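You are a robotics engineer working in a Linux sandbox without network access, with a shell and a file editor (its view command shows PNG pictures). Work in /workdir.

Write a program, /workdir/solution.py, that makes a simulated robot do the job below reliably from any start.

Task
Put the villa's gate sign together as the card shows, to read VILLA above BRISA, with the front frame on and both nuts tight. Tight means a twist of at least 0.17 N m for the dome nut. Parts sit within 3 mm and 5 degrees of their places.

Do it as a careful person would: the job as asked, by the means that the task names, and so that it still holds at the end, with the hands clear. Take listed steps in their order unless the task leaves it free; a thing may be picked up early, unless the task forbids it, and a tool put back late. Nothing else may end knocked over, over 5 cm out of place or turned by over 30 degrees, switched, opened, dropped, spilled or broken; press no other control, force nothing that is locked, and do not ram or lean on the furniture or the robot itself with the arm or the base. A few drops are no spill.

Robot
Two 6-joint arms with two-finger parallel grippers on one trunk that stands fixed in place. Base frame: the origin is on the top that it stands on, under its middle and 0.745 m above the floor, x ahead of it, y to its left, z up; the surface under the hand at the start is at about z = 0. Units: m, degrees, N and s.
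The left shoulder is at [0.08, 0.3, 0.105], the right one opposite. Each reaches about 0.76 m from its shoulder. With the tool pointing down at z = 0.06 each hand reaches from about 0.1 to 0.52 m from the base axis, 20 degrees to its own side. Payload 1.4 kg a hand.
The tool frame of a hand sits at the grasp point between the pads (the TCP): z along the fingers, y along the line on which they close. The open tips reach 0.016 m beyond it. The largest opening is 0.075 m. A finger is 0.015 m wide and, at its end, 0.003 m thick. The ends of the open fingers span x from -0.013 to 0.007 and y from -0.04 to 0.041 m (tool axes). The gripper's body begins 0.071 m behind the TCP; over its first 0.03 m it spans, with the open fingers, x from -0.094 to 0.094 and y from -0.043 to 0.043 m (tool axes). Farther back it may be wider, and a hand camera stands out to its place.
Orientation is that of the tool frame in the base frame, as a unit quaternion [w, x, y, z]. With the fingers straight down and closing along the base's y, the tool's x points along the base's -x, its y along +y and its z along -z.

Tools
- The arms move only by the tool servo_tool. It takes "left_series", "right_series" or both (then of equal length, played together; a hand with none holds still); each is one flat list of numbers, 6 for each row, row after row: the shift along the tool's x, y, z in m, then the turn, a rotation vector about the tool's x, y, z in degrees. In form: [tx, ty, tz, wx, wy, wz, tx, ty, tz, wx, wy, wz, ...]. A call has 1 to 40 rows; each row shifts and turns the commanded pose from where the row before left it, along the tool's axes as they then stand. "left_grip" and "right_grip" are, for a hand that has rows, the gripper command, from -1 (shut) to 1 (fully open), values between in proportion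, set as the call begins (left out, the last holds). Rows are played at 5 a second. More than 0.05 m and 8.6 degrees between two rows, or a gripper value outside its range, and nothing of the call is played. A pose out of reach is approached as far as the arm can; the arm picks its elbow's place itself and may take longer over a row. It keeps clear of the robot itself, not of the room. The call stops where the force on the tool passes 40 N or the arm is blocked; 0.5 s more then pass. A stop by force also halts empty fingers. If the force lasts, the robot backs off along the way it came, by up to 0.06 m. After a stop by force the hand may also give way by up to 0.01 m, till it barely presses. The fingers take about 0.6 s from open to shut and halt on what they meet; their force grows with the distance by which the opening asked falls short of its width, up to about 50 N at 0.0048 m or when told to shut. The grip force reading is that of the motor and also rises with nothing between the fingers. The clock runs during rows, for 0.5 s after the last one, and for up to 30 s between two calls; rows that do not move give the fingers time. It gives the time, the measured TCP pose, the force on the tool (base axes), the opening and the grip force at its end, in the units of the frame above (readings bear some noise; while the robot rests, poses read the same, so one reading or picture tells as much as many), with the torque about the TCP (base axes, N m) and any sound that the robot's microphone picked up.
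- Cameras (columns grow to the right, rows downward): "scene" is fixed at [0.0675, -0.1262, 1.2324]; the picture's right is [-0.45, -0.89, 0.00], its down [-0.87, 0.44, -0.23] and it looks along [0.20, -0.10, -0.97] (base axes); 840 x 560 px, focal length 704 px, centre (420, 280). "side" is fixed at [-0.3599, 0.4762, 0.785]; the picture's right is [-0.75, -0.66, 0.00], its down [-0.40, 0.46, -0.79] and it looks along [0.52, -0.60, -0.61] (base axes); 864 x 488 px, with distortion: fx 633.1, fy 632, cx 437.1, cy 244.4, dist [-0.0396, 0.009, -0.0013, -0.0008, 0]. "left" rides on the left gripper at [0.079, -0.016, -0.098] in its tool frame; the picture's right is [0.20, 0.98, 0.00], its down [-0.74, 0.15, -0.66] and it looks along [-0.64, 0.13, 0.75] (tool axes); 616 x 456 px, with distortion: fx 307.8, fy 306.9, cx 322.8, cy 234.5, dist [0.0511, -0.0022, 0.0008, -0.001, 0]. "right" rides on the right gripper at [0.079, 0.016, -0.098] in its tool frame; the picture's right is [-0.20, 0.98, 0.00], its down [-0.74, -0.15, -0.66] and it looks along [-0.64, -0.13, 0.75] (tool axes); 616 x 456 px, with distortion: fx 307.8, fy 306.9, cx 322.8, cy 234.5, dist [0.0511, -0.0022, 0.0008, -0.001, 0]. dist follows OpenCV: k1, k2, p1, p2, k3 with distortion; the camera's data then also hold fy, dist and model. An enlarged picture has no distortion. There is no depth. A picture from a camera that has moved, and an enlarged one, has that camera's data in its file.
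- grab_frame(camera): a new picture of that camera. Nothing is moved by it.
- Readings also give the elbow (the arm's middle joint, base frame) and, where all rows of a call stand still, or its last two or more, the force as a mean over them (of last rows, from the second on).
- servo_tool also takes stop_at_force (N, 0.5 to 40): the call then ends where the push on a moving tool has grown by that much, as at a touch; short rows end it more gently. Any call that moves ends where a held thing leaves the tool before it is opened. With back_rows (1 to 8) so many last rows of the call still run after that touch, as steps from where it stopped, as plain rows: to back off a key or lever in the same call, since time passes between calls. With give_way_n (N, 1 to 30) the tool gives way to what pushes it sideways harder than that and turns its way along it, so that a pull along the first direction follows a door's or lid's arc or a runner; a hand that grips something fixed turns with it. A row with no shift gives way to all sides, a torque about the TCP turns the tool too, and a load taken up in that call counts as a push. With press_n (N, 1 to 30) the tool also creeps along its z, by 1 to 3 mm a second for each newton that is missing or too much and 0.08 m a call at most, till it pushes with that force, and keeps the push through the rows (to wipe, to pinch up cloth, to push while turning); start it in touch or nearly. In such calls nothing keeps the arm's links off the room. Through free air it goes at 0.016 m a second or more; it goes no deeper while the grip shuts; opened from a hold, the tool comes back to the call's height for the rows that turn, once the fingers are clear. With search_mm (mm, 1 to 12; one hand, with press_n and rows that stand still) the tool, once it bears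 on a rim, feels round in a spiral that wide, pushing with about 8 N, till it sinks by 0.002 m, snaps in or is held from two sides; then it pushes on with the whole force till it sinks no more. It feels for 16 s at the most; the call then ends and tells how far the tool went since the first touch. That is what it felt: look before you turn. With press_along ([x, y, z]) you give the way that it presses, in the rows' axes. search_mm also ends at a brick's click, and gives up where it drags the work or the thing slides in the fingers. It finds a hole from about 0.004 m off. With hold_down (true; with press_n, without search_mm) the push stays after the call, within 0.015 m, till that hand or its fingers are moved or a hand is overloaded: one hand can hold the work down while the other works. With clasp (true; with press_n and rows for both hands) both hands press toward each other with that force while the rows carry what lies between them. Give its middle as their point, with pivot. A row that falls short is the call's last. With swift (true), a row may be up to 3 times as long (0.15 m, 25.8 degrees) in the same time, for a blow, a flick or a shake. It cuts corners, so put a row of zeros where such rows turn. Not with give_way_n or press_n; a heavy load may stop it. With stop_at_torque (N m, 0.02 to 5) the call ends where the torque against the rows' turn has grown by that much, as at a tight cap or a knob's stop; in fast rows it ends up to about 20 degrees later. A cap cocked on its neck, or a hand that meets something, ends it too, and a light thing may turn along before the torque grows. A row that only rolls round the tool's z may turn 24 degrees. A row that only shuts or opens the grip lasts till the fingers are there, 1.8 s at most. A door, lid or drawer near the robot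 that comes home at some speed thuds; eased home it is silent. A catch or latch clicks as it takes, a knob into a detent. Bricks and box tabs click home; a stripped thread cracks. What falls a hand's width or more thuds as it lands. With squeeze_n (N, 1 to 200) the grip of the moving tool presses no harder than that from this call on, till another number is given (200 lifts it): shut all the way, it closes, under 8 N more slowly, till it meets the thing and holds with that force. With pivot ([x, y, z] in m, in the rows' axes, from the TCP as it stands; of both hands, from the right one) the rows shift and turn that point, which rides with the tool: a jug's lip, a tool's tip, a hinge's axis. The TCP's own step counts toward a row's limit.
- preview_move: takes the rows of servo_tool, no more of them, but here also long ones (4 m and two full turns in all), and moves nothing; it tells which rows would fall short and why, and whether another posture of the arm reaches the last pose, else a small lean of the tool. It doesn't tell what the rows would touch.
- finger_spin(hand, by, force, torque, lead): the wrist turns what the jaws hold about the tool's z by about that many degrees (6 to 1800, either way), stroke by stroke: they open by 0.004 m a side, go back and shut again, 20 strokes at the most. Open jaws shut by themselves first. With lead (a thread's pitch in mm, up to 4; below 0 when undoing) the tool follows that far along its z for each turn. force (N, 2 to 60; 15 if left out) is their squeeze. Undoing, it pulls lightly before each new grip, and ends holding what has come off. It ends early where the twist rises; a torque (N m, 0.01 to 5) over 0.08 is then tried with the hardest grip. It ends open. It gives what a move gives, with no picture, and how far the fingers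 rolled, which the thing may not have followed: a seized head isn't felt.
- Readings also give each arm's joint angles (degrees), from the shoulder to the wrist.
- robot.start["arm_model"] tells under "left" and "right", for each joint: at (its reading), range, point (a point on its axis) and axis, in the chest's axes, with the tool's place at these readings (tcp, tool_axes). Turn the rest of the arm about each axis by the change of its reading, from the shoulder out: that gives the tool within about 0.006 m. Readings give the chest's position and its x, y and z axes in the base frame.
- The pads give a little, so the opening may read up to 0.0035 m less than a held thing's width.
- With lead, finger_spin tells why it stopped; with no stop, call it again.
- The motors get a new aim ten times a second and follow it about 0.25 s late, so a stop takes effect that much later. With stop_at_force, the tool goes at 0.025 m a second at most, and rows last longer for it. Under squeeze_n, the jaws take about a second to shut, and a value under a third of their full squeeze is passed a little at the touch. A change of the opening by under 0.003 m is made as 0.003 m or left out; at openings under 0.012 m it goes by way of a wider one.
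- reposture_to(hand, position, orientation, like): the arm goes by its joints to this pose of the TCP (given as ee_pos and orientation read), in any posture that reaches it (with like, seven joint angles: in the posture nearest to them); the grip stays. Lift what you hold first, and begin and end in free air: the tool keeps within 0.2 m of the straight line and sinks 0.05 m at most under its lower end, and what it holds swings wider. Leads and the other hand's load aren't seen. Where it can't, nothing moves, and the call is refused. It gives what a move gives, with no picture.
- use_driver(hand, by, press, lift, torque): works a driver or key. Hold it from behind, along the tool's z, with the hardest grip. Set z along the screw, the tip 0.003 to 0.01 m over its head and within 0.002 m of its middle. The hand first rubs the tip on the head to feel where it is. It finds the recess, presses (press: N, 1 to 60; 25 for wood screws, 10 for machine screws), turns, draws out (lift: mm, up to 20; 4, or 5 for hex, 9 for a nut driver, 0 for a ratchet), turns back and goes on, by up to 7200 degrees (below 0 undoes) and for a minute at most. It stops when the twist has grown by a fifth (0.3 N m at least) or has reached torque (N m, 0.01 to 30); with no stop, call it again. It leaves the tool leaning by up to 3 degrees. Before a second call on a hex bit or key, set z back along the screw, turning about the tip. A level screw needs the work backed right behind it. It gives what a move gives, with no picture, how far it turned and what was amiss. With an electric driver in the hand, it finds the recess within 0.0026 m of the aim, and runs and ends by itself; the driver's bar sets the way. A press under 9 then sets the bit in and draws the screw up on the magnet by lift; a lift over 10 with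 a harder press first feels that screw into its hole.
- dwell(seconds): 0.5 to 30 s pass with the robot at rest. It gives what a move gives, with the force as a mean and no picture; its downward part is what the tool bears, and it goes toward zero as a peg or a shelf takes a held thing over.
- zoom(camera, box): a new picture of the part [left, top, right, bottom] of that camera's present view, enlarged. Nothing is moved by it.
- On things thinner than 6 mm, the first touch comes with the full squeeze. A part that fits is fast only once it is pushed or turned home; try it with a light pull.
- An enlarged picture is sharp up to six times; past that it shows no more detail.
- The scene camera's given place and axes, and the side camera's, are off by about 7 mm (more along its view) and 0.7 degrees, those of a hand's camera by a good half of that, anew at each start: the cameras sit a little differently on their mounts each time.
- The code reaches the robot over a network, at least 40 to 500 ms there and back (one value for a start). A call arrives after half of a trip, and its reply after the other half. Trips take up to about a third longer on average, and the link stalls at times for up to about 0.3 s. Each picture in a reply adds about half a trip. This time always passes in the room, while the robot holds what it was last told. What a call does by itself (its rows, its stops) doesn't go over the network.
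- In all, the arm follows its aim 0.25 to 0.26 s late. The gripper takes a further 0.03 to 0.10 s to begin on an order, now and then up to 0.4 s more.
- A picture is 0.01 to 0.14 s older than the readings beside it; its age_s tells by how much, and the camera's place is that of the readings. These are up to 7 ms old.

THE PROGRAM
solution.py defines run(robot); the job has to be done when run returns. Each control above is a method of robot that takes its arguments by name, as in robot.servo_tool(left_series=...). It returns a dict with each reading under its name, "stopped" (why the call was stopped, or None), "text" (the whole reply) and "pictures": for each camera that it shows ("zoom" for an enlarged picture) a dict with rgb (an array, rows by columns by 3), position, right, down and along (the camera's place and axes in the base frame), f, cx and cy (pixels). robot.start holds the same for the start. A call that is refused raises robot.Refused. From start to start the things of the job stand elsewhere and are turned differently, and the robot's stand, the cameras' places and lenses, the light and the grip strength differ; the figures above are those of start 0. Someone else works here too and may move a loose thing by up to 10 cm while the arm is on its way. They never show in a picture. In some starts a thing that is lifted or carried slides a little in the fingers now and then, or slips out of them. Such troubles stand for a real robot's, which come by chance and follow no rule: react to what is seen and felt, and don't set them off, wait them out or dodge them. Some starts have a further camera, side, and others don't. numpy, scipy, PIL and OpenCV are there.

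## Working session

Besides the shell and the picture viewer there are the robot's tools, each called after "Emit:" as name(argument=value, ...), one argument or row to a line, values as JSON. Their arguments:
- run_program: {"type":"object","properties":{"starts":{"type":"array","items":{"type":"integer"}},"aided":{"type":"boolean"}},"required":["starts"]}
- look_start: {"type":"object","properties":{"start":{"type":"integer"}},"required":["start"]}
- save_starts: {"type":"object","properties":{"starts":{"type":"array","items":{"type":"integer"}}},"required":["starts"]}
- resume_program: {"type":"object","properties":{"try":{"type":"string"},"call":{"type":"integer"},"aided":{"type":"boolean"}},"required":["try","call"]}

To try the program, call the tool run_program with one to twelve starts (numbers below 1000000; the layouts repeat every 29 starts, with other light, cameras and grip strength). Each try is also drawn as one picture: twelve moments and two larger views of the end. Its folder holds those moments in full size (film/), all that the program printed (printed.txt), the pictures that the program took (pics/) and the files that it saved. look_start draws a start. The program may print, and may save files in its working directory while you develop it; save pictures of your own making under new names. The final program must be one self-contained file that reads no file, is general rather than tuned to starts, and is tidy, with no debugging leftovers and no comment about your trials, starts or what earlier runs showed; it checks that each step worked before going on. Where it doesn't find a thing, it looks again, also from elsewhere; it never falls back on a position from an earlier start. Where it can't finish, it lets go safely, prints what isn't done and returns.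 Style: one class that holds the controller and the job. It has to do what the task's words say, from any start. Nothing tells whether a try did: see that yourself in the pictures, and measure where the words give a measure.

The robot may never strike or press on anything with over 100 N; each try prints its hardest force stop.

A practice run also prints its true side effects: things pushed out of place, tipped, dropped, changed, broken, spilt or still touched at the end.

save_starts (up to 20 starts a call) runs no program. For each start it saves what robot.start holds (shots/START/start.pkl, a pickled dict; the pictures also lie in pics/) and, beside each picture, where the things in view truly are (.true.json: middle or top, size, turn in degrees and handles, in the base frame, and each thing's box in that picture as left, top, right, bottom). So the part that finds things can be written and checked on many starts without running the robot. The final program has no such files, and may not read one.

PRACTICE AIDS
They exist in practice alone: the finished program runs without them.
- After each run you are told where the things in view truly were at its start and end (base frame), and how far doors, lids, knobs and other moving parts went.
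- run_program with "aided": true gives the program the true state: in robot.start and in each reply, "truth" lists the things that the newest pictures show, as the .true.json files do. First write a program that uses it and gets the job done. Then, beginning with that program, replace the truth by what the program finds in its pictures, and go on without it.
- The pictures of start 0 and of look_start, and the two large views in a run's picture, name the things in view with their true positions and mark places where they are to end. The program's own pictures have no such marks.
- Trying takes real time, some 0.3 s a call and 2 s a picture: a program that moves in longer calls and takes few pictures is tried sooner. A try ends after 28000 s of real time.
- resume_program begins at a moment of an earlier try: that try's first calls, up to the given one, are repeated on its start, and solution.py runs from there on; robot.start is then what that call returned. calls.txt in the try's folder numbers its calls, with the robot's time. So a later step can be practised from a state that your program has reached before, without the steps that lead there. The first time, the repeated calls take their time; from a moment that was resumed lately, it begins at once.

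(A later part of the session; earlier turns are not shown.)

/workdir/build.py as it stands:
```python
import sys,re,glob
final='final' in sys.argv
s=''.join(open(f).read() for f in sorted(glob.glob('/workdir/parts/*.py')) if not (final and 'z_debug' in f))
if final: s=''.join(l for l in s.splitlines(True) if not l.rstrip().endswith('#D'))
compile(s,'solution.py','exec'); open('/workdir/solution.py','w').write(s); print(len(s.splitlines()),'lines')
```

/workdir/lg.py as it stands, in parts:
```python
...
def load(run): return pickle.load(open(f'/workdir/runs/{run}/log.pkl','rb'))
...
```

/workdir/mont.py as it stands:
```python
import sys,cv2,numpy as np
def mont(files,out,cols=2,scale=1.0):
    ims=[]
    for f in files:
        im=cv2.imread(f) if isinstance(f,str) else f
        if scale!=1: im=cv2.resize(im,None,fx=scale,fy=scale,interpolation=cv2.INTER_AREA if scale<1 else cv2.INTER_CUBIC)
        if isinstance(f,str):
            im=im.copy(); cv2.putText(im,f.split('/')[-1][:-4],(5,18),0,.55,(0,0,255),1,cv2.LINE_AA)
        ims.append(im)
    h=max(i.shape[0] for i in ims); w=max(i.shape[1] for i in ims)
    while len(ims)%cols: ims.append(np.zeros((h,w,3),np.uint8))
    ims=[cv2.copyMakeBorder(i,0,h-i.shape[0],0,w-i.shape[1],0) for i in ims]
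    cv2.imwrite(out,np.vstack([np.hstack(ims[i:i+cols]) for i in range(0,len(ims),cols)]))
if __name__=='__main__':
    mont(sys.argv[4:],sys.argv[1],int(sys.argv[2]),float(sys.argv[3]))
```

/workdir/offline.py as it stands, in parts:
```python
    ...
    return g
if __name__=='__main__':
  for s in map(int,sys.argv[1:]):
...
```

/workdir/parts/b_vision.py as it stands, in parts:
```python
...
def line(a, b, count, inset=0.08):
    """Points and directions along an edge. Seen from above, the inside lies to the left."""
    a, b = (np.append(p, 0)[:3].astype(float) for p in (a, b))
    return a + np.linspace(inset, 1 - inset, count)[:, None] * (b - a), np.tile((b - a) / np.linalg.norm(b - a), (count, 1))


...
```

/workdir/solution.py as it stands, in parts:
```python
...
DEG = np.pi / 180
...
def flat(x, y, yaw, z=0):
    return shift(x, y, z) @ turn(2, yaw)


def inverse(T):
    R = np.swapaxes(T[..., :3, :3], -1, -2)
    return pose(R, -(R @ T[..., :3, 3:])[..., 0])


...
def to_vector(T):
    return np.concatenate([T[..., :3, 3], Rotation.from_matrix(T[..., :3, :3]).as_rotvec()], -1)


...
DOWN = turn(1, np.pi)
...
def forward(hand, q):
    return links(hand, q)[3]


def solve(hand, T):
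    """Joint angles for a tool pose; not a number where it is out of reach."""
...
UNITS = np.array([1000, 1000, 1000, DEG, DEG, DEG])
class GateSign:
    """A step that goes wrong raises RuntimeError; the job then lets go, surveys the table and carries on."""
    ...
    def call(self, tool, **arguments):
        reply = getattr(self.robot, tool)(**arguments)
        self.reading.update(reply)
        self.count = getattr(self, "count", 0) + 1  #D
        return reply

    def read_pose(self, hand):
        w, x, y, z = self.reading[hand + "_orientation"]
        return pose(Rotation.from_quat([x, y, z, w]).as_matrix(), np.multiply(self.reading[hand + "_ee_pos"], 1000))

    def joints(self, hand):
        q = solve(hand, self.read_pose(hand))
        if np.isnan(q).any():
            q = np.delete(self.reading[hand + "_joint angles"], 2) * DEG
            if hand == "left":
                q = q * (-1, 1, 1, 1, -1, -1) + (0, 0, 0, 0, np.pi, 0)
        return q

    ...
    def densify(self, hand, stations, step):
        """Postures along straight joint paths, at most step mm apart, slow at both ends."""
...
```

```bash
cd /workdir && sed -n 330,800p parts/d_class.py
```

```text
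                self.trace(f"stage {height}: miss {self.miss(hand, self.above(goal(), height)):.2f}")  #D
                if self.miss(hand, self.above(goal(), height)) < tolerance:
                    break
            else:
                if self.miss(hand, self.above(goal(), height)) > 2 * tolerance:
                    raise RuntimeError("the hand does not settle over its goal")

    # ---- planning

    def effort(self, hand, poses, grasps, heights, fingers, spare):
        """What it costs to use each grasp (columns) on a part at each pose (rows); infinite where it cannot be done."""
        tools = poses[:, None] @ np.array([grasp["tool"] for grasp in grasps])
        points = np.array([grasp[fingers] for grasp in grasps])
        cost = np.zeros(tools.shape[:2])
        for height in (HOVER, 0, 14, 30):
            rows, columns = np.nonzero(np.isfinite(cost))
            q = self.joints_for(hand, self.above(tools[rows, columns], height))
            free = leeway(q) / DEG
            fine = free > spare
            fine[fine] = self.room(hand, q[fine], heights, points[columns[fine]]) > -0.5
            cost[rows, columns] = np.where(fine, np.maximum(cost[rows, columns], 12 / np.maximum(free, 1)), np.inf)
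        for other, T in self.avoided:
            if other == hand:
                cost[(np.abs(tools - T)[..., :3].max((-1, -2)) < 0.1) & (gap(tools, T) < 25)] += 25
        return cost

    def plan(self, part, goals, heights):
        """The best next move of a part: (cost, hand, grasp, pose, whether that pose is a goal or only on the way)."""
        grasps, moves, picks, ends = GRASPS[part["kind"]], [], {}, {}
        own = np.array([grasp["cost"] for grasp in grasps])
        for hand in SIDE:
            picks[hand] = own + self.effort(hand, part["pose"][None], grasps, heights, "points", 4)[0]
            end = self.effort(hand, goals, grasps, heights, "closed", 4) + [0 if grasp["mounts"] else np.inf for grasp in grasps]
            ends[hand] = own + end.min(0)
            i = (picks[hand] + ends[hand]).argmin()
            moves.append((picks[hand][i] + ends[hand][i], hand, grasps[i], goals[end[:, i].argmin()], True))
        return min(moves, key=lambda move: move[0]), picks, ends

    def detour(self, part, goals, heights, picks, ends):
        """The best move of a part to a pose on the table from which its goal is easier to reach."""
        grasps, stages, moves = GRASPS[part["kind"]], self.stages(part, heights), [(np.inf,)]

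        def best_few(costs, count):
            return [i for i in np.argsort(costs)[:count] if np.isfinite(costs[i]) and len(stages)]

        onward = 40 + np.maximum(*(gap(stages, arm_base(hand)) for hand in SIDE)) / 30
        for hand in SIDE:
            chosen = best_few(ends[hand], 4)
            if chosen:
                cost = ends[hand][chosen] + 2 * self.effort(hand, stages, [grasps[i] for i in chosen], heights, "points", 12)
                onward = np.minimum(onward, cost.min(1))
        onward += 6 + (gap(stages, part["pose"]) + gap(stages, goals[0])) / 250
        for hand in SIDE:
            for i in best_few(picks[hand], 4):
                cost = picks[hand][i] + self.effort(hand, stages, [grasps[i]], heights, "points", 8)[:, 0] + onward
                moves.append((cost.min(), hand, grasps[i], stages[cost.argmin()], False))
        return min(moves, key=lambda move: move[0])

    def stages(self, part, heights):
        """Poses on the bare table, among the robot and the parts, where a part can be set down for a new grasp."""
        clear = cv2.distanceTransform((heights == 0).astype(np.uint8), cv2.DIST_L2, 5) * CELL
        anchors = [T[:2, 3] for T in [self.sign["pose"], *map(arm_base, SIDE)] + [other["pose"] for other in self.loose]]
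        hull = cv2.convexHull(np.float32(anchors + self.ground))
        spots = plane_grid(90, 540, -620, 620, 30).reshape(-1, 3)
        spots = [p for p in spots[height_at(clear, spots) > RADIUS[part["kind"]] + 22] if cv2.pointPolygonTest(hull, p[:2].tolist(), False) > 0]
        return np.array([flat(x, y, yaw * DEG) for x, y, _ in spots for yaw in range(0, 360, 30)]).reshape(-1, 4, 4)

    ground = []

    # ---- handling

    def get_bearings(self, hand):
        """Looks at a few parts from well above, so that the arm's model is good before the hand goes low."""
        self.oriented.add(hand)
        heights, seen = self.heights(margin=40), []
        for part in sorted([self.sign] + self.loose, key=lambda part: abs(gap(part["pose"], arm_base(hand)) - 300)):
            if len(seen) == 3 or part["mapped"] is None or any(gap(part["pose"], T) < 130 for T in seen):
                continue
            tools = flat(*part["pose"][:2, 3], np.arange(0, 360, 20) * DEG, 85) @ DOWN
            q = self.joints_for(hand, tools)
            fine = (leeway(q) > 5 * DEG) & (self.room(hand, np.nan_to_num(q), heights, hand_points(75, 75)) > 25)
            if fine.any():
                self.travel(hand, q[fine][np.abs(q[fine, 5] - (len(seen) - 1) * 50 * DEG).argmin()], 75)
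                self.sight(hand, part, 45)
                seen.append(part["pose"])
        for part in [self.sign] + self.loose:
            if part["mapped"] is not None:
                part["pose"] = part["mapped"]

    def pick(self, hand, part, grasp):
        def goal():
            return part["pose"] @ grasp["tool"]

        self.travel(hand, self.joints_for(hand, self.above(goal(), HOVER)), grasp["opening"])
        self.sight(hand, part, 25)
        part["mapped"] = None
        self.approach(hand, goal, ((14, 1.5), (0, 0.8)), lambda: self.sight(hand, part, 5))
        self.grip(hand, 0, 4)
        self.held = part
        part.update(hand=hand, width=self.opening(hand), hold=inverse(grasp["tool"]))
        self.note(f"gripped {self.opening(hand):.1f} force {self.reading[hand + '_finger_force']}")  #D
        if not grasp["width"] - 4.5 < part["width"] < grasp["width"] + 1.5:
            raise RuntimeError(f"the fingers did not close on the {part['kind']}")
        self.rise(hand, apply(self.tool(hand), [(0, 0, TIP)])[0, 2] + HOVER)
        self.check_hold(hand, self.look(hand, (self.tool(hand) @ part["hold"])[:3, 3], RADIUS[part["kind"]] + 8), 5)

    def check_hold(self, hand, view, radius):
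        """Measures how the held part sits in the fingers, then masks it in the view."""
        part, tool = self.held, self.tool(hand)
        kind = part["kind"]
        if self.opening(hand) < part["width"] - 3:
            self.held = None
            raise RuntimeError(f"the {kind} has slipped out of the fingers")
        slack = (2, 2, 0.1, 0.01, 0.01, 0.01) if kind == "nut" else (radius / 3,) * 6
        T, share, count = locate(view, EDGES[kind], tool @ part["hold"], radius, slack)
        if share < 0.6 and kind != "nut":
            T, share, count = max([(T, share, count)] + [
                locate(view, EDGES[kind], tool @ shift(z=12) @ turn(1, angle * DEG) @ shift(z=-12) @ part["hold"], 10, (5,) * 6)
                for angle in (0, 8, -8, 16, -16, 28, -28)], key=lambda result: result[2])
        self.note(f"hold {kind} changed {v6(inverse(tool @ part['hold']) @ T)} {share:.2f} {count}", view, [(EDGES[kind], T)])  #D
        if share < 0.4:
            raise RuntimeError(f"the {kind} is not seen in the fingers")
        part["hold"] = inverse(tool) @ T
        hide(view, [apply(T, prism(shape + np.sign(shape - shape.mean(0)), 0, HEIGHT[kind])) for shape in SHAPES[kind]])

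    def release(self, hand, extra):
        part, self.held = self.held, None
        part["pose"] = self.tool(hand) @ part["hold"]
        self.grip(hand, min(part["width"] + extra, 75))
        self.rise(hand, apply(self.tool(hand), [(0, 0, TIP)])[0, 2] + HOVER)

    def set_down(self, hand, T):
        """Puts the held part on the bare table."""
        part = self.held
        self.travel(hand, self.joints_for(hand, self.above(T @ inverse(part["hold"]), HOVER)))
        self.check_hold(hand, self.look(hand), 3)
        goal = T @ inverse(part["hold"])
        self.steer(hand, self.above(goal, 6), 0.7)
        self.steer(hand, shift(z=-1.5) @ goal, tries=1, step=3)
        self.release(hand, 12)
        part["pose"] = level(part["pose"])
        self.sight(hand, part, 8)
        part["pose"] = level(part["pose"])

    def watch(self, hand, radius):
        """One picture that renews both the hold on the carried part and the pose of the sign."""
        view = self.look(hand)
        self.check_hold(hand, view, 3)
        self.sight(hand, self.sign, radius, view)

    def carry(self, hand, place, height=HOVER):
        """Brings the held part over a place on the sign. Returns the part's pose on the sign as a function of nothing."""
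        self.sign["pose"] = self.sign["mapped"]
        self.travel(hand, self.joints_for(hand, self.above(self.sign["pose"] @ place @ inverse(self.held["hold"]), height)))
        self.watch(hand, 25)

    def on_sign(self, hand):
        """Where the held part is in the sign's frame."""
        return inverse(self.sign["pose"]) @ self.tool(hand) @ self.held["hold"]

    def tool_for(self, place):
        return self.sign["pose"] @ place @ inverse(self.held["hold"])

    # ---- the three steps of the job

    @staticmethod
    def slot_pose(slot, x=None):
        row, i = slot
        return shift((i - 2) * PITCH if x is None else x, ROW_Y * (1 - 2 * row), PLATE_TOP)

    def open_slots(self):
        """Rows are filled from both ends, so that all their play is left for the last tile."""
        slots = []
        for row in (0, 1):
            empty = [i for i in range(5) if (row, i) not in self.tiles]
            slots += [(row, i) for i in sorted({empty[0], empty[-1]})] if empty else []
        return slots

    def lay_tile(self, hand, slot):
        row, i = slot
        part = self.held
        low = max([T[0, 3] + 30 for (r, k), T in self.tiles.items() if r == row and k < i], default=15 - TRAY_END)
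        high = min([T[0, 3] - 30 for (r, k), T in self.tiles.items() if r == row and k > i], default=TRAY_END - 15)
        backed = [k in (-1, 5) or (row, k) in self.tiles for k in (i - 1, i + 1)]
        if all(backed):
            entry = end = (low + high) / 2
        else:
            entry, end = (low + 2.5, low - 0.6) if backed[0] else (high - 2.5, high + 0.6)
        self.note(f"slot {slot} low {low:.2f} high {high:.2f}")  #D
        self.carry(hand, self.slot_pose(slot, entry))
        tight = 0.5 if all(backed) else 0.7
        self.approach(hand, lambda: self.tool_for(self.slot_pose(slot, entry)), ((22, 2), (11, tight), (6, 0.8)),
                      lambda: self.watch(hand, 4))
        tips = apply(inverse(part["hold"]), box((-5.6, 5.6), (0,), (TIP,)))[:, 2].min()
        lift = max(WALL_TOP - PLATE_TOP - tips, 0) + 0.4
        for x, z in ((entry, lift + 0.8), (end, lift)):
            self.steer(hand, self.tool_for(shift(z=z) @ self.slot_pose(slot, x)), 0.4, tries=2, step=3)
        self.watch(hand, 4)
        self.note(f"before release {v6(inverse(self.slot_pose(slot, end)) @ self.on_sign(hand))} lift {lift:.1f}")  #D
        if self.on_sign(hand)[2, 3] > PLATE_TOP + lift + 2:
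            raise RuntimeError("the tile does not go down into its row")
        self.release(hand, 6)
        self.check_tile(hand, part, slot)

    def check_tile(self, hand, part, slot):
        view = self.look(hand)
        self.sight(hand, self.sign, 6, view)
        for other, guess in [(slot, self.slot_pose(slot))] + [item for item in self.tiles.items() if item[0][0] == slot[0]]:
            T, share, count = locate(view, tile_edges, self.sign["pose"] @ guess, 4, (3, 3, 2, 3, 3, 3))
            T = inverse(self.sign["pose"]) @ T
            off = to_vector(inverse(self.slot_pose(other)) @ T)
            self.note(f"tile {other} off {off / (1, 1, 1, DEG, DEG, DEG)} {share:.2f} {count}", view if other == slot else None, [(tile_edges, self.sign["pose"] @ T)])  #D
            seen = share > 0.5 and count > 45
            if seen and np.linalg.norm(off[:2]) < 2.7 and abs(off[2]) < 1.6 and np.linalg.norm(off[3:]) < 3.5 * DEG:
                self.tiles[other] = level(T, PLATE_TOP)
            elif seen or other == slot:
                self.tiles.pop(other, None)
                raise RuntimeError("a tile does not lie flat in its place")
        self.loose = [other for other in self.loose if other is not part]

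    def fit_frame(self, hand, place):
        part = self.held
        self.carry(hand, place, HOVER)
        self.approach(hand, lambda: self.tool_for(place), ((28, 1.5), (17, 0.5)), lambda: self.watch(hand, 4))
        for height in (11, 5, 0):
            self.steer(hand, self.tool_for(shift(z=height) @ place), 0.5, tries=2, step=3)
            self.watch(hand, 4)
            self.note(f"frame at {height}: {v6(inverse(place) @ self.on_sign(hand))}")  #D
        self.release(hand, 10)
        self.frame = place
        self.loose = [other for other in self.loose if other is not part]

    def screw_nut(self, hand, end):
        raise SystemExit  #D

    def next_move(self):
        """The cheapest move that the present step of the job allows, with the way to finish it."""
        sign = self.sign["mapped"]
        self.sign["pose"] = sign
        if len(self.tiles) < 10:
            jobs = [(part, [self.slot_pose(slot)], self.lay_tile, slot, 0.6 * (2 - abs(slot[1] - 2)) ** 2)
                    for slot in self.open_slots() for part in self.loose if part["letter"] == WORDS[slot[0]][slot[1]]]
        elif self.frame is None:
            jobs = [(part, [place], self.fit_frame, place, 0) for part in self.loose if part["kind"] == "frame"
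                    for place in flat(0, 0, np.array([0, np.pi]), BOSS_TOP)]
        else:
            jobs = [(part, flat(STUD_X * end, 0, np.arange(0, 360, 15) * DEG, STUD_TOP), self.screw_nut, end, 0)
                    for part in self.loose if part["kind"] == "nut" for end in (1, -1) if end not in self.nuts]
        moves, detours = [], []
        for part, places, finish, where, extra in jobs:
            goals, heights = sign @ np.array(places), self.heights(part)
            move, picks, ends = self.plan(part, goals, heights)
            moves.append((move[0] + extra, move, part, finish, where))
            detours.append((min(cost.min() for cost in picks.values()) + extra, (part, goals, heights, picks, ends), finish, where))
        for least, problem, finish, where in sorted(detours, key=lambda item: item[0]):
            if least + 11 < min(item[0] for item in moves):
                move = self.detour(*problem)
                moves.append((move[0], move, problem[0], finish, where))
        return min(moves, key=lambda item: item[0])[1:]

    def advance(self):
        move, part, finish, where = self.next_move()
        if not np.isfinite(move[0]):
            raise RuntimeError(f"no way to reach the {part['kind']}")
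        _, hand, grasp, target, final = move
        self.note(f"== {part['kind']} {part['letter']} at {np.round(v6(part['pose'])[[0, 1, 5]])} {hand} cost {move[0]:.1f} grasp {grasp['width']} {grasp['cost']:.1f} to {where if final and finish != self.fit_frame else np.round(v6(target)[[0, 1, 5]])}", loud=True)  #D
        self.take_turn(hand)
        if hand not in self.oriented:
            return self.get_bearings(hand)
        self.pick(hand, part, grasp)
        if final:
            finish(hand, where)
        else:
            self.set_down(hand, target)

    def let_go(self):
        """Sets down whatever is held and lifts both hands clear."""
        if self.held:
            hand = self.held["hand"]
            self.release(hand, 6)
        for hand in SIDE:
            self.rise(hand, 55)

    def run(self):
        surveyed = False
        for _ in range(8):
            try:
                if not surveyed:
                    self.survey()
                while len(self.nuts) < 2:
                    self.advance()
                break
            except (RuntimeError, self.robot.Refused) as trouble:
                print("Setback:", trouble)
                self.let_go()
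                surveyed = False


def run(robot):
    GateSign(robot).run()
```

```bash
cd /workdir && rm -f resume.txt && python3 build.py && python3 -c "import solution"
```

```text
1251 lines
```

Emit:
run_program(
  starts=[0],
)

```text
start 0: the program ran to its end; ended at 862 s after 785 calls; force stops 1, the hardest at 43 N; side effects: none; picture: runs/008_start0/film.png
truly, at the start (base frame, m): letter tile middle [0.096, -0.519, 0.005], turned -89.0 degrees; letter tile middle [0.446, 0.086, 0.005], turned -62.0 degrees; letter tile middle [0.12, -0.642, 0.005], turned -82.0 degrees; letter tile middle [0.318, 0.033, 0.005], turned -40.0 degrees; letter tile middle [0.184, -0.385, 0.005], turned -114.0 degrees; letter tile middle [0.182, -0.077, 0.005], turned 146.0 degrees; letter tile middle [0.482, -0.333, 0.005], turned -128.0 degrees; letter tile middle [0.33, -0.512, 0.005], turned 163.0 degrees; letter tile middle [0.086, 0.0, 0.005], turned 173.0 degrees; letter tile middle [0.45, -0.004, 0.005], turned 9.0 degrees; front frame middle [0.514, -0.538, 0.017], turned -94.0 degrees; dome nut middle [0.49, -0.136, 0.009], turned 3.0 degrees; dome nut middle [0.539, -0.016, 0.009], turned -134.0 degrees; clay flower pot middle [0.435, 0.25, 0.043], turned -90.0 degrees; sign back middle [0.334, -0.25, 0.013], turned -90.0 degrees; frame rest middle [0.514, -0.538, 0.007], turned -94.0 degrees
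truly, at the end (base frame, m): letter tile middle [0.353, -0.19, 0.009], turned -90.0 degrees; letter tile middle [0.446, 0.086, 0.005], turned -62.0 degrees; letter tile middle [0.12, -0.642, 0.005], turned -82.0 degrees; letter tile middle [0.318, 0.033, 0.005], turned -40.0 degrees; letter tile middle [0.286, -0.311, 0.009], turned -90.0 degrees; letter tile middle [0.286, -0.19, 0.009], turned -90.0 degrees; letter tile middle [0.287, -0.22, 0.009], turned -90.0 degrees; letter tile middle [0.286, -0.251, 0.009], turned -90.0 degrees; letter tile middle [0.086, 0.0, 0.005], turned 173.0 degrees; letter tile middle [0.353, -0.309, 0.009], turned -90.0 degrees; front frame middle [0.514, -0.538, 0.017], turned -94.0 degrees; dome nut middle [0.49, -0.136, 0.009], turned 3.0 degrees; dome nut middle [0.539, -0.016, 0.009], turned -134.0 degrees; sign back middle [0.334, -0.25, 0.013], turned -90.0 degrees; frame rest middle [0.514, -0.538, 0.007], turned -94.0 degrees; sign card middle [0.689, -0.192, 0.133], turned -88.0 degrees
Setback: the hand does not settle over its goal
Setback: the hand does not settle over its goal
Setback: the hand does not settle over its goal
Setback: the tile does not go down into its row
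Setback: the hand does not settle over its goal
Setback: the tile is not where it was
Setback: the right arm was stopped: stopped in row 2 (right hand): the force on the tool passed its limit at 43 N (the readings are from after the stop); the commanded pose is now the measured one
Setback: the hand does not settle over its goal
```

View /workdir/runs/008_start0/film.png

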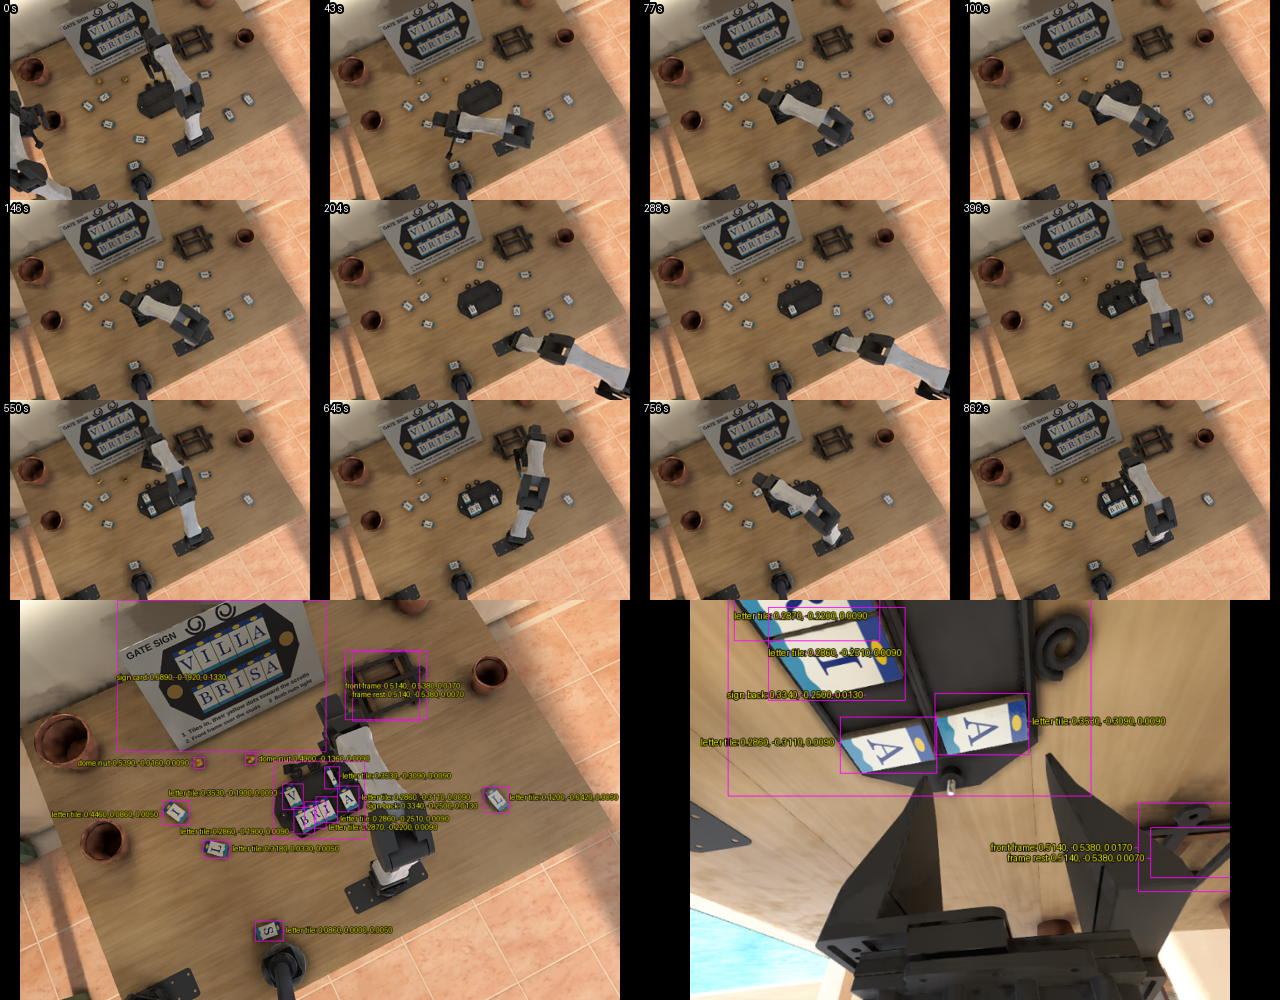

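```bash
cd /workdir && ls runs/008_start0 | head -30 && wc -l runs/008_start0/trace.txt && head -130 runs/008_start0/trace.txt | cut -c1-170
```

```text
calls.txt
film
film.png
first.pkl
n0001.jpg
n0002.jpg
n0003.jpg
n0004.jpg
n0005.jpg
n0006.jpg
n0007.jpg
n0008.jpg
n0009.jpg
n0010.jpg
n0011.jpg
n0012.jpg
n0013.jpg
n0014.jpg
n0015.jpg
n0016.jpg
n0017.jpg
n0019.jpg
n0020.jpg
n0021.jpg
n0023.jpg
n0024.jpg
n0025.jpg
n0026.jpg
n0027.jpg
n0028.jpg
1030 runs/008_start0/trace.txt
0 0s travel left [142.  15.  72.  82.  90.   0.] routes 25 worst 115 rows 28
2 6s [1] fingers left [ 1.64 -4.13 -3.39  0.17  0.12 -0.02] 0.95 95
2 6s travel right [-142.   15.   72.   82.   90.    0.] routes 25 worst 81 rows 28
4 13s [2] fingers right [-2.99  5.21  7.48 -0.28 -0.11 -0.22] 0.97 97
6 13s [3] seen sign None [ 327.43 -256.14    8.41    0.69   -0.41  -90.08] share 0.96 179 letter 1.00 1.00
7 13s [4] seen frame None [ 522.06 -546.24   19.93   -0.37    0.11  -94.64] share 0.47 146 letter 1.00 1.00
8 13s [5] seen tile L [327.5   27.43   3.02  -0.28  -0.07 -40.55] share 0.95 93 letter 0.95 0.23
9 13s [6] seen tile B [190.72 -83.08   2.84   0.03   0.2  145.35] share 0.98 96 letter 0.94 0.15
10 13s [7] seen tile V [ 102.62 -525.08    5.54   -0.28   -0.33  -89.3 ] share 0.98 96 letter 0.93 0.66
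11 13s [8] seen tile A [459.56 -10.89   3.01  -0.16  -0.25   8.35] share 0.97 95 letter 0.92 0.59
12 13s [9] seen tile I [455.    79.5    4.96  -0.39   0.09 -62.64] share 0.96 94 letter 0.96 0.75
13 13s [10] seen tile A [ 191.38 -391.17    5.81   -0.22   -0.07 -114.33] share 0.98 96 letter 0.91 0.58
14 13s [11] seen tile S [ 94.22  -4.87   2.78  -0.02   0.34 172.29] share 0.97 95 letter 0.89 0.33
15 13s [12] seen tile R [ 489.21 -339.49    7.17   -0.04   -0.01 -127.9 ] share 0.97 95 letter 0.93 0.22
16 13s [13] seen tile I [ 336.96 -519.04    6.59   -0.33    0.2   163.26] share 0.97 95 letter 0.95 0.74
17 13s [14] seen tile L [ 126.69 -648.06    6.35   -0.43   -0.65  -82.32] share 0.97 95 letter 0.95 0.25
18 13s [15] seen nut None [550.6  -22.6    0.05  -0.     0.     0.  ] share 0.75 51 letter 1.00 1.00
19 13s [16] seen nut None [ 500.14 -143.25    0.38   -0.      0.      0.  ] share 0.84 57 letter 1.00 1.00
19 13s [17] survey: missing {}
19 13s == tile B at [191. -83. 145.] right cost 0.9 grasp 58 0.0 to (1, 0)
19 13s travel right [ 16.   7. 106.  67.  90. -44.] routes 1 worst 0 rows 33
21 28s [19] sight sign moved [ -1.18 -11.68   0.49  -2.2   -2.56   0.26] 1.00 96
21 28s travel right [ 60.   9. 105.  69.  92.   0.] routes 1 worst 0 rows 11
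23 31s [20] sight tile moved [-1.07 -0.07  1.54 -0.84 -0.52  0.19] 0.91 89
23 31s travel right [-43.  23.  86.  73.  92.  57.] routes 1 worst 0 rows 27
25 38s [21] sight tile moved [ 0.55 -3.37 -1.56 -0.47 -0.11 -0.27] 0.93 91
25 38s == tile B at [191. -83. 145.] right cost 1.0 grasp 58 0.0 to (1, 0)
25 38s travel right [ 51.  -1. 119.  64.  91.  85.] routes 1 worst 0 rows 19
27 43s [23] sight tile moved [-0.62  0.32 -0.62 -0.2  -0.86  0.28] 0.95 93
28 45s steer [ 0.25  1.58  6.6  -8.45 -0.67 -0.43] left [-0.33  0.02  0.02  0.01 -0.27  0.08] 0.62
29 45s [24] sight tile moved [ 0.06 -0.26 -0.28  0.22  0.4  -0.12] 0.89 87
29 45s stage 14: miss 0.66
30 47s steer [-0.    1.53  1.91 -3.2   0.14  0.53] left [ 0.02 -0.03  0.    0.03 -0.18 -0.29] 0.76
31 48s steer [ 0.02 -0.03  0.    0.03 -0.18 -0.29] left [-0.21  0.04 -0.12  0.16  0.22 -0.15] 1.69
32 49s steer [-0.21  0.04 -0.12  0.16  0.22 -0.15] left [ 0.01  0.01 -0.1   0.14 -0.3   0.06] 1.14
33 49s [25] sight tile moved [-1.51 -0.46 -0.05 -0.17  0.07 -0.16] 0.88 86
33 49s stage 0: miss 0.95
34 50s steer [-0.28 -0.06 -0.03 -0.05 -0.24 -0.07] left [-0.03 -0.11  0.02 -0.22  0.17  0.19] 1.35
35 51s steer [-0.03 -0.11  0.02 -0.22  0.17  0.19] left [ 0.24 -0.08  0.09 -0.01  0.05 -0.01] 1.10
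36 52s steer [ 0.24 -0.08  0.09 -0.01  0.05 -0.01] left [ 0.07  0.07  0.06  0.31 -0.13 -0.32] 2.34
37 52s [26] sight tile moved [ 0.34  0.01  0.23  0.   -0.12  0.05] 0.94 92
37 52s stage 0: miss 2.47
38 54s steer [ 0.07  0.07  0.02  0.36 -0.24 -0.38] left [-0.15  0.09 -0.02 -0.4   0.16  0.24] 2.43
39 55s steer [-0.15  0.09 -0.02 -0.4   0.16  0.24] left [ 0.16  0.04 -0.    0.19  0.02  0.22] 1.09
40 56s steer [ 0.16  0.04 -0.    0.19  0.02  0.22] left [-0.14 -0.1  -0.13 -0.34 -0.19  0.12] 2.90
41 56s [27] sight tile moved [ 1.02  0.28 -0.08  0.05 -0.    0.16] 0.88 86
41 56s stage 0: miss 2.69
42 57s steer [ 0.08 -0.09 -0.12 -0.3  -0.18  0.19] left [ 0.22 -0.01  0.02  0.33  0.18 -0.12] 1.88
43 58s steer [ 0.22 -0.01  0.02  0.33  0.18 -0.12] left [-0.31  0.19  0.19 -0.41 -0.46  0.16] 1.37
44 59s steer [-0.31  0.19  0.19 -0.41 -0.46  0.16] left [-0.18  0.07 -0.08  0.53  0.02 -0.42] 2.36
45 59s [28] sight tile moved [-1.21 -0.33  0.07 -0.07  0.   -0.23] 0.86 84
45 59s stage 0: miss 2.72
46 61s steer [-0.44  0.06 -0.08  0.48  0.02 -0.45] left [ 0.09 -0.08 -0.11 -0.3   0.2   0.55] 2.62
47 62s steer [ 0.09 -0.08 -0.11 -0.3   0.2   0.55] left [-0.07 -0.11 -0.04  0.1   0.05 -0.45] 0.83
48 63s steer [-0.07 -0.11 -0.04  0.1   0.05 -0.45] left [ 0.05 -0.05  0.27 -0.32 -0.12  0.4 ] 1.02
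49 63s [29] sight tile moved [ 0.01 -0.02  0.04  0.09  0.03  0.03] 0.90 88
49 63s stage 0: miss 1.00
50 64s steer [ 0.08  0.04  0.16 -0.22 -0.08  0.4 ] left [ 0.01  0.09  0.05  0.38  0.41 -0.14] 2.75
51 65s steer [ 0.01  0.09  0.05  0.38  0.41 -0.14] left [-0.03 -0.    0.05 -0.34 -0.32  0.17] 1.62
52 66s steer [-0.03 -0.    0.05 -0.34 -0.32  0.17] left [-0.01  0.09 -0.35  0.4   0.13 -0.27] 1.02
53 66s [30] sight tile moved [ 0.5  -0.08 -0.2  -0.07 -0.02 -0.03] 0.86 84
53 66s stage 0: miss 0.72
54 68s gripped 57.0 force 49.9
55 70s steer [-0.01 -1.31 -2.1   3.41  0.   -0.01] left [-0.06 -0.03 -0.38 -0.05 -0.07 -0.06] 3.14
56 72s steer [-0.16 -2.27 -5.54  7.34 -0.07 -0.17] left [ 0.06 -0.51  0.43 -0.38 -0.09  0.31] 0.67
57 72s [32] hold tile changed [ 0.17  0.07  0.9   0.18 -0.    0.24] 0.84 65
57 72s slot (1, 0) low -61.20 high 61.20
57 72s travel right [ 33.   4. 114.  64.  91. -57.] routes 1 worst 0 rows 22
59 77s [34] hold tile changed [ 0.26 -0.08  0.3   0.3  -0.8  -0.08] 0.92 70
59 77s [35] sight sign moved [ 1.37 -0.14  1.78 -0.48 -0.57 -0.43] 0.95 39
60 79s steer [-0.72  2.34  2.96 -4.52 -0.35 -0.46] left [ 0.06  0.55 -0.07  0.55  0.13  0.41] 3.45
61 80s steer [ 0.06  0.55 -0.07  0.55  0.13  0.41] left [-0.01 -0.41  0.14 -0.52 -0.12 -0.49] 2.49
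62 82s steer [-0.01 -0.41  0.14 -0.52 -0.12 -0.49] left [ 0.08 -0.36  0.13  0.3   0.27  0.35] 2.26
63 82s [36] hold tile changed [-0.11  0.03  0.01  0.36  0.34 -0.15] 0.95 72
63 82s [37] sight sign moved [-1.32  0.57 -0.21  0.12 -0.07  0.14] 0.99 69
63 82s stage 22: miss 1.30
64 83s steer [ 0.42  1.07  1.34 -1.93  0.49  0.41] left [ 0.07  0.62 -0.1   0.13 -0.27 -0.29] 2.66
65 84s steer [ 0.07  0.62 -0.1   0.13 -0.27 -0.29] left [-0.16 -0.4  -0.07 -0.37  0.11  0.21] 3.20
66 85s steer [-0.16 -0.4  -0.07 -0.37  0.11  0.21] left [ 0.02 -0.06  0.16  0.3  -0.2  -0.49] 1.99
67 85s [38] hold tile changed [-0.08  0.01  0.04  0.1   0.4  -0.1 ] 0.86 65
67 85s [39] sight sign moved [ 0.09  0.1  -0.05  0.37 -0.08 -0.08] 0.94 67
67 85s stage 11: miss 1.99
68 86s steer [ 0.35  0.04  0.22  0.17  0.35 -0.19] left [ 0.14 -0.03  0.29 -0.47  0.08  0.48] 1.23
69 87s steer [ 0.14 -0.03  0.29 -0.47  0.08  0.48] left [ 0.01  0.22 -0.34  0.26  0.05  0.03] 0.76
70 88s steer [ 0.01  0.22 -0.34  0.26  0.05  0.03] left [-0.25  0.18 -0.3   0.09 -0.31 -0.24] 1.16
71 88s [40] hold tile changed [-0.1  -0.05  0.01 -0.4   0.33  0.13] 0.95 72
71 88s [41] sight sign moved [-1.06 -0.34 -0.06  0.01 -0.05  0.34] 0.94 64
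71 88s stage 11: miss 1.26
72 90s steer [ 0.31  0.03 -0.03 -0.17  0.22  0.12] left [ 0.2  -0.12  0.12  0.06  0.28 -0.08] 0.71
73 91s steer [ 0.2  -0.12  0.12  0.06  0.28 -0.08] left [ 0.05 -0.06  0.07  0.09  0.05  0.02] 0.74
74 92s steer [ 0.05 -0.06  0.07  0.09  0.05  0.02] left [-0.16  0.08  0.01 -0.03 -0.3   0.12] 0.69
75 92s [42] hold tile changed [-0.02 -0.02  0.01 -0.04  0.13  0.02] 0.92 70
75 92s [43] sight sign moved [-0.22 -0.01  0.14  0.04 -0.13 -0.01] 0.94 65
75 92s stage 11: miss 0.78
76 93s steer [ 0.04  0.2  -0.07  0.01 -0.05  0.35] left [-0.1   0.   -0.06 -0.16 -0.09 -0.29] 1.24
77 94s steer [-0.1   0.   -0.06 -0.16 -0.09 -0.29] left [ 0.15 -0.   -0.    0.09  0.18  0.14] 0.47
78 95s steer [ 0.15 -0.   -0.    0.09  0.18  0.14] left [ 0.   -0.09  0.1  -0.27  0.13 -0.09] 0.90
79 95s [44] hold tile changed [ 0.06  0.01  0.07 -0.04 -0.04  0.07] 0.93 71
79 95s [45] sight sign moved [ 0.58 -0.35 -0.29 -0.14  0.06 -0.14] 0.94 64
79 95s stage 11: miss 0.83
80 97s steer [-0.16 -0.11  0.16 -0.28 -0.01 -0.04] left [-0.01 -0.1   0.22  0.24 -0.01 -0.21] 2.12
81 98s steer [-0.01 -0.1   0.22  0.24 -0.01 -0.21] left [ 0.04  0.03  0.01 -0.11 -0.22  0.07] 1.06
82 99s steer [ 0.04  0.03  0.01 -0.11 -0.22  0.07] left [ 0.05  0.1  -0.16  0.23  0.4   0.34] 1.10
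83 99s [46] hold tile changed [-0.05  0.02 -0.14  0.23 -0.15 -0.09] 0.93 71
83 99s [47] sight sign moved [ 0.26  0.58  0.13  0.11 -0.03 -0.11] 0.96 65
83 99s stage 11: miss 1.64
84 100s steer [-0.17  0.2  -0.34  0.34  0.24  0.15] left [-0.09 -0.08 -0.08 -0.12 -0.31 -0.29] 1.39
85 101s steer [-0.09 -0.08 -0.08 -0.12 -0.31 -0.29] left [-0.04 -0.21  0.14 -0.16  0.03  0.18] 0.36
86 102s steer [-0.04 -0.21  0.14 -0.16  0.03  0.18] left [ 0.03  0.43  0.02  0.24  0.11 -0.14] 2.41
87 102s [48] hold tile changed [ 0.14  0.    0.16  0.02 -0.16  0.01] 0.97 74
87 102s [49] sight sign moved [ 0.06 -0.09  0.22 -0.04  0.06  0.07] 0.93 63
87 102s stage 11: miss 2.38
89 106s steer [-0.   -1.02 -2.22  3.25  0.   -0.  ] left [ 0.06  0.15 -0.45 -0.06  0.04  0.14] 2.85
90 108s steer [ 0.08 -1.47 -5.94  7.05  0.04  0.16] left [ 0.04 -0.7   0.82 -0.48  0.05 -0.13] 1.64
90 108s travel right [-142.   15.   72.   82.   90.    0.] routes 1 worst 0 rows 38
93 116s [50] seen frame None [ 521.46 -545.62   21.73   -0.27    0.35  -94.66] share 0.51 158 letter 1.00 1.00
94 116s [51] seen tile L [327.42  27.38   3.35  -0.35  -0.04 -40.55] share 0.94 92 letter 0.95 0.23
95 116s [52] seen tile V [ 102.62 -525.05    5.6    -0.25   -0.34  -89.29] share 0.97 95 letter 0.93 0.66
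96 116s [53] seen tile A [459.57 -10.89   3.02  -0.15  -0.32   8.35] share 0.99 97 letter 0.92 0.59
97 116s [54] seen tile I [454.92  79.45   5.24  -0.43   0.03 -62.63] share 0.96 94 letter 0.96 0.75
98 116s [55] seen tile S [ 94.23  -4.84   2.48  -0.03   0.32 172.28] share 0.96 94 letter 0.89 0.33
99 116s [56] seen tile A [ 191.35 -391.13    6.03   -0.25   -0.08 -114.34] share 0.95 93 letter 0.91 0.58
100 116s [57] seen tile R [ 489.14 -339.46    7.36   -0.12   -0.02 -127.88] share 0.97 95 letter 0.93 0.22
101 116s [58] seen tile I [ 336.86 -518.91    7.02   -0.15    0.12  163.26] share 0.91 89 letter 0.95 0.74
102 116s [59] seen tile L [ 126.68 -648.03    6.43   -0.45   -0.61  -82.32] share 0.97 95 letter 0.95 0.25
103 116s [60] seen tile B [ 295.13 -198.33    7.33    0.19   -0.16  -88.88] share 0.97 95 letter 0.95 0.17
104 116s [61] seen nut None [550.43 -22.62   0.49   0.     0.    -0.  ] share 0.69 47 letter 1.00 1.00
105 116s [62] seen nut None [ 500.21 -143.31    0.13   -0.      0.      0.  ] share 0.88 60 letter 1.00 1.00
105 116s [63] survey: missing {}
105 116s == tile B at [ 296. -199.  -89.] right cost 1.0 grasp 58 0.0 to (1, 0)
```

```bash
cd /workdir && sed -n 26,36p runs/008_start0/calls.txt | cut -c1-400; ls runs/008_start0 | grep -v '^n0' ; ls runs; cat lg.py; ls runs/004*/ runs/005*/ | head -40
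```

```text
26 42.6 s servo_tool
27 42.7 s zoom
28 45.1 s servo_tool
29 45.3 s zoom
30 46.7 s servo_tool
31 47.7 s servo_tool
32 48.8 s servo_tool
33 49.0 s zoom
34 50.2 s servo_tool
35 51.3 s servo_tool
36 52.3 s servo_tool
calls.txt
film
film.png
first.pkl
pics
printed.txt
solution.py
state0019.pkl
state0025.pkl
state0105.pkl
state0185.pkl
state0267.pkl
state0324.pkl
state0401.pkl
state0472.pkl
state0542.pkl
state0590.pkl
state0668.pkl
state0688.pkl
state0724.pkl
trace.txt
003_start0
004_start0
005_start16
006_start16
007_start16
007_start8
008_start0
import pickle,cv2,numpy as np
from mont import mont
def load(run): return pickle.load(open(f'/workdir/runs/{run}/log.pkl','rb'))
def bgr(e,i=None,gamma=1):
    im=np.ascontiguousarray(e['pic']['rgb'][...,::-1]).copy()
    if gamma!=1: im=(255*(im/255.)**gamma).astype(np.uint8)
    if i is not None: cv2.putText(im,f"{i} {e['cam']} {e['tag']}",(5,18),0,.55,(0,0,255),1,cv2.LINE_AA)
    return im
def show(L,idx,out='/workdir/view/a.png',cols=3,scale=1,gamma=1): mont([bgr(L[i],i,gamma) for i in idx],out,cols,scale)
runs/004_start0/:
calls.txt
film
film.png
log.pkl
pics
printed.txt
solution.py

runs/005_start16/:
calls.txt
film
film.png
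log.pkl
pics
printed.txt
solution.py
```

```bash
cd /workdir && mkdir -p exp && cat > exp/x1.py <<'EOF'

def run(robot):
    g = GateSign(robot); hand = 'right'; log = []
    cmd = [g.read_pose(hand)]
    def go(qs, tag, **kw):
        poses = np.concatenate([cmd[0][None], forward(hand, np.array(qs))])
        rows = to_vector(inverse(poses[:-1]) @ poses[1:]) / UNITS
        r = g.call('servo_tool', right_series=rows.ravel().tolist(), **kw); cmd[0] = poses[-1]
        log.append(dict(tag=tag, cmd=np.array(qs[-1]), read=g.joints(hand), raw=r['right_joint angles'], t=r['clock'], f=r['right_force'], text=r['text']))
    def dwell(s):
        r = g.call('dwell', seconds=s)
        log.append(dict(tag='dwell', cmd=log[-1]['cmd'], read=g.joints(hand), raw=r['right_joint angles'], t=r['clock'], f=r['right_force'], text=r['text']))
    q0 = solve(hand, flat(310, -230, 0, 70) @ DOWN)
    go(g.densify(hand, [g.joints(hand), q0], 20)[1:], 'to')
    for i in range(3): dwell(1)
    for i in range(8): go([q0], 'zero')
    for i in range(3): dwell(1)
    q = q0.copy()
    for s in (1, -1, 1):
        for i in range(12):
            q = q + s * 0.1 * DEG * np.array([1, 1, -1, 1, 1, 1]); go([q], f'ramp{s}')
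    for i in range(4): go([q] * 5, 'zero5')
    rng = np.random.default_rng(0)
    for i in range(20):
        q = q0 + rng.normal(0, .4, 6) * DEG; go([q, q], 'rand')
        if i % 4 == 3: dwell(1.5)
    for i in range(12):
        q1 = q0 + rng.normal(0, .4, 6) * DEG; go(list(np.linspace(q, q1, 11)[1:]) + [q1], 'slow'); q = q1
    pickle.dump(log, open('log.pkl', 'wb'))
EOF
cat > ex.sh <<'EOF'
#!/bin/sh
cd /workdir && python3 build.py && cat exp/$1.py >> solution.py
EOF
chmod +x ex.sh; ./ex.sh x1
```

```text
1251 lines
```

Emit:
run_program(
  starts=[0],
  aided=true,
)

```text
start 0: the program ran to its end; ended at 124 s after 92 calls; force stops 0; side effects: none; picture: runs/009_start0/film.png
truly, at the start (base frame, m): letter tile middle [0.096, -0.519, 0.005], turned -89.0 degrees; letter tile middle [0.446, 0.086, 0.005], turned -62.0 degrees; letter tile middle [0.12, -0.642, 0.005], turned -82.0 degrees; letter tile middle [0.318, 0.033, 0.005], turned -40.0 degrees; letter tile middle [0.184, -0.385, 0.005], turned -114.0 degrees; letter tile middle [0.182, -0.077, 0.005], turned 146.0 degrees; letter tile middle [0.482, -0.333, 0.005], turned -128.0 degrees; letter tile middle [0.33, -0.512, 0.005], turned 163.0 degrees; letter tile middle [0.086, 0.0, 0.005], turned 173.0 degrees; letter tile middle [0.45, -0.004, 0.005], turned 9.0 degrees; front frame middle [0.514, -0.538, 0.017], turned -94.0 degrees; dome nut middle [0.49, -0.136, 0.009], turned 3.0 degrees; dome nut middle [0.539, -0.016, 0.009], turned -134.0 degrees; clay flower pot middle [0.435, 0.25, 0.043], turned -90.0 degrees; sign back middle [0.334, -0.25, 0.013], turned -90.0 degrees; frame rest middle [0.514, -0.538, 0.007], turned -94.0 degrees
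truly, at the end (base frame, m): letter tile middle [0.096, -0.519, 0.005], turned -89.0 degrees; letter tile middle [0.446, 0.086, 0.005], turned -62.0 degrees; letter tile middle [0.12, -0.642, 0.005], turned -82.0 degrees; letter tile middle [0.318, 0.033, 0.005], turned -40.0 degrees; letter tile middle [0.184, -0.385, 0.005], turned -114.0 degrees; letter tile middle [0.182, -0.077, 0.005], turned 146.0 degrees; letter tile middle [0.482, -0.333, 0.005], turned -128.0 degrees; letter tile middle [0.33, -0.512, 0.005], turned 163.0 degrees; letter tile middle [0.086, 0.0, 0.005], turned 173.0 degrees; letter tile middle [0.45, -0.004, 0.005], turned 9.0 degrees; front frame middle [0.514, -0.538, 0.017], turned -94.0 degrees; dome nut middle [0.49, -0.136, 0.009], turned 3.0 degrees; dome nut middle [0.539, -0.016, 0.009], turned -134.0 degrees; sign back middle [0.334, -0.25, 0.013], turned -90.0 degrees; clay flower pot middle [0.435, 0.25, 0.043], turned -90.0 degrees; clay flower pot middle [0.695, 0.24, 0.055], turned -90.0 degrees
```

```bash
cd /workdir && cat > plotlog.py <<'EOF'
import pickle,sys,numpy as np,cv2
def plot(series,out,labels=None,h=150,w=1300):
    """series: list of panels, each list of arrays"""
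    im=np.full((h*len(series),w,3),255,np.uint8); cols=[(200,0,0),(0,0,220),(0,150,0),(150,0,150)]
    for k,P in enumerate(series):
        lo=min(np.nanmin(a) for a in P); hi=max(np.nanmax(a) for a in P); hi+=1e-6
        for c,a in zip(cols,P):
            pts=np.c_[40+np.arange(len(a))*(w-50)/len(a),k*h+h-8-(np.array(a)-lo)/(hi-lo)*(h-16)].astype(np.int32)
            cv2.polylines(im,[pts],False,c,1,cv2.LINE_AA)
            for p in pts: cv2.circle(im,tuple(map(int,p)),2,c,-1)
        cv2.putText(im,f'{hi:.2f}',(0,k*h+14),0,.4,(0,0,0));cv2.putText(im,f'{lo:.2f}',(0,k*h+h-6),0,.4,(0,0,0));cv2.line(im,(0,k*h),(w,k*h),(150,150,150))
    if labels:
        for i,l in enumerate(labels):
            if i==0 or labels[i-1]!=l:
                x=int(40+i*(w-50)/len(labels)); cv2.line(im,(x,0),(x,im.shape[0]),(220,220,220)); cv2.putText(im,l[:6],(x,10+10*(i%2)),0,.35,(0,0,0))
    cv2.imwrite(out,im)
if __name__=='__main__':
    L=pickle.load(open(f'runs/{sys.argv[1]}/log.pkl','rb'))
    c=np.degrees([e['cmd'] for e in L]); r=np.degrees([e['read'] for e in L])
    plot([[c[:,j]-c[0,j],r[:,j]-c[0,j]] for j in range(6)],'view/a.png',[e['tag'] for e in L])
EOF
python3 plotlog.py 009_start0; python3 -c "
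import pickle
L=pickle.load(open('runs/009_start0/log.pkl','rb'))
print(L[5]['text']); print(L[2]['text'])"
```

```text
clock: 9.4
left_ee_pos: [0.3974, 0.2964, 0.1173]
left_orientation: [-0.006, 0.001, 1.0, -0.002]
left_force: [-0.8, -0.1, 1.0]
left_mean force: [0.02, -0.01, -0.09]
left_wrist_torque: [-0.03, 0.02, -0.04]
left_grip_width: 0.075
left_finger_force: 0.0
left_joint angles: [0.5, 25.2, 0.0, 75.6, 79.9, 89.8, 0.3]
left_elbow: [0.192, 0.299, 0.3439]
right_ee_pos: [0.3109, -0.231, 0.0696]
right_orientation: [-0.003, -0.002, 1.0, 0.001]
right_force: [0.2, -0.5, 0.1]
right_mean force: [0.83, -0.06, 0.06]
right_wrist_torque: [-0.03, 0.0, 0.03]
right_grip_width: 0.075
right_finger_force: 0.0
right_joint angles: [13.1, 8.3, 0.0, 108.4, 63.5, 89.8, 12.9]
right_elbow: [0.1168, -0.2871, 0.3659]
right joints allow a turn about the tool's z of: [110.0, -140.0]
chest position: [0.0001, -0.0001, 0.1051]
chest axes: [[1.0, 0.0, 0.0], [0.0, 1.0, 0.0], [0.0, 0.0, 1.0]]
clock: 6.0
left_ee_pos: [0.3974, 0.2964, 0.1173]
left_orientation: [-0.006, 0.001, 1.0, -0.002]
left_force: [-0.2, -0.3, -0.1]
left_mean force: [0.35, -0.07, 0.0]
left_wrist_torque: [0.02, 0.06, 0.03]
left_grip_width: 0.075
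left_finger_force: 0.0
left_joint angles: [0.5, 25.2, 0.0, 75.6, 79.9, 89.8, 0.3]
left_elbow: [0.192, 0.299, 0.3439]
right_ee_pos: [0.311, -0.231, 0.0697]
right_orientation: [-0.003, -0.002, 1.0, 0.001]
right_force: [0.0, -0.2, 0.0]
right_mean force: [0.7, 0.05, 0.4]
right_wrist_torque: [0.0, 0.0, 0.0]
right_grip_width: 0.075
right_finger_force: 0.0
right_joint angles: [13.1, 8.3, 0.0, 108.4, 63.5, 89.8, 12.9]
right_elbow: [0.1168, -0.2871, 0.3659]
chest position: [0.0001, -0.0001, 0.1051]
chest axes: [[1.0, 0.0, 0.0], [0.0, 1.0, 0.0], [0.0, 0.0, 1.0]]
```

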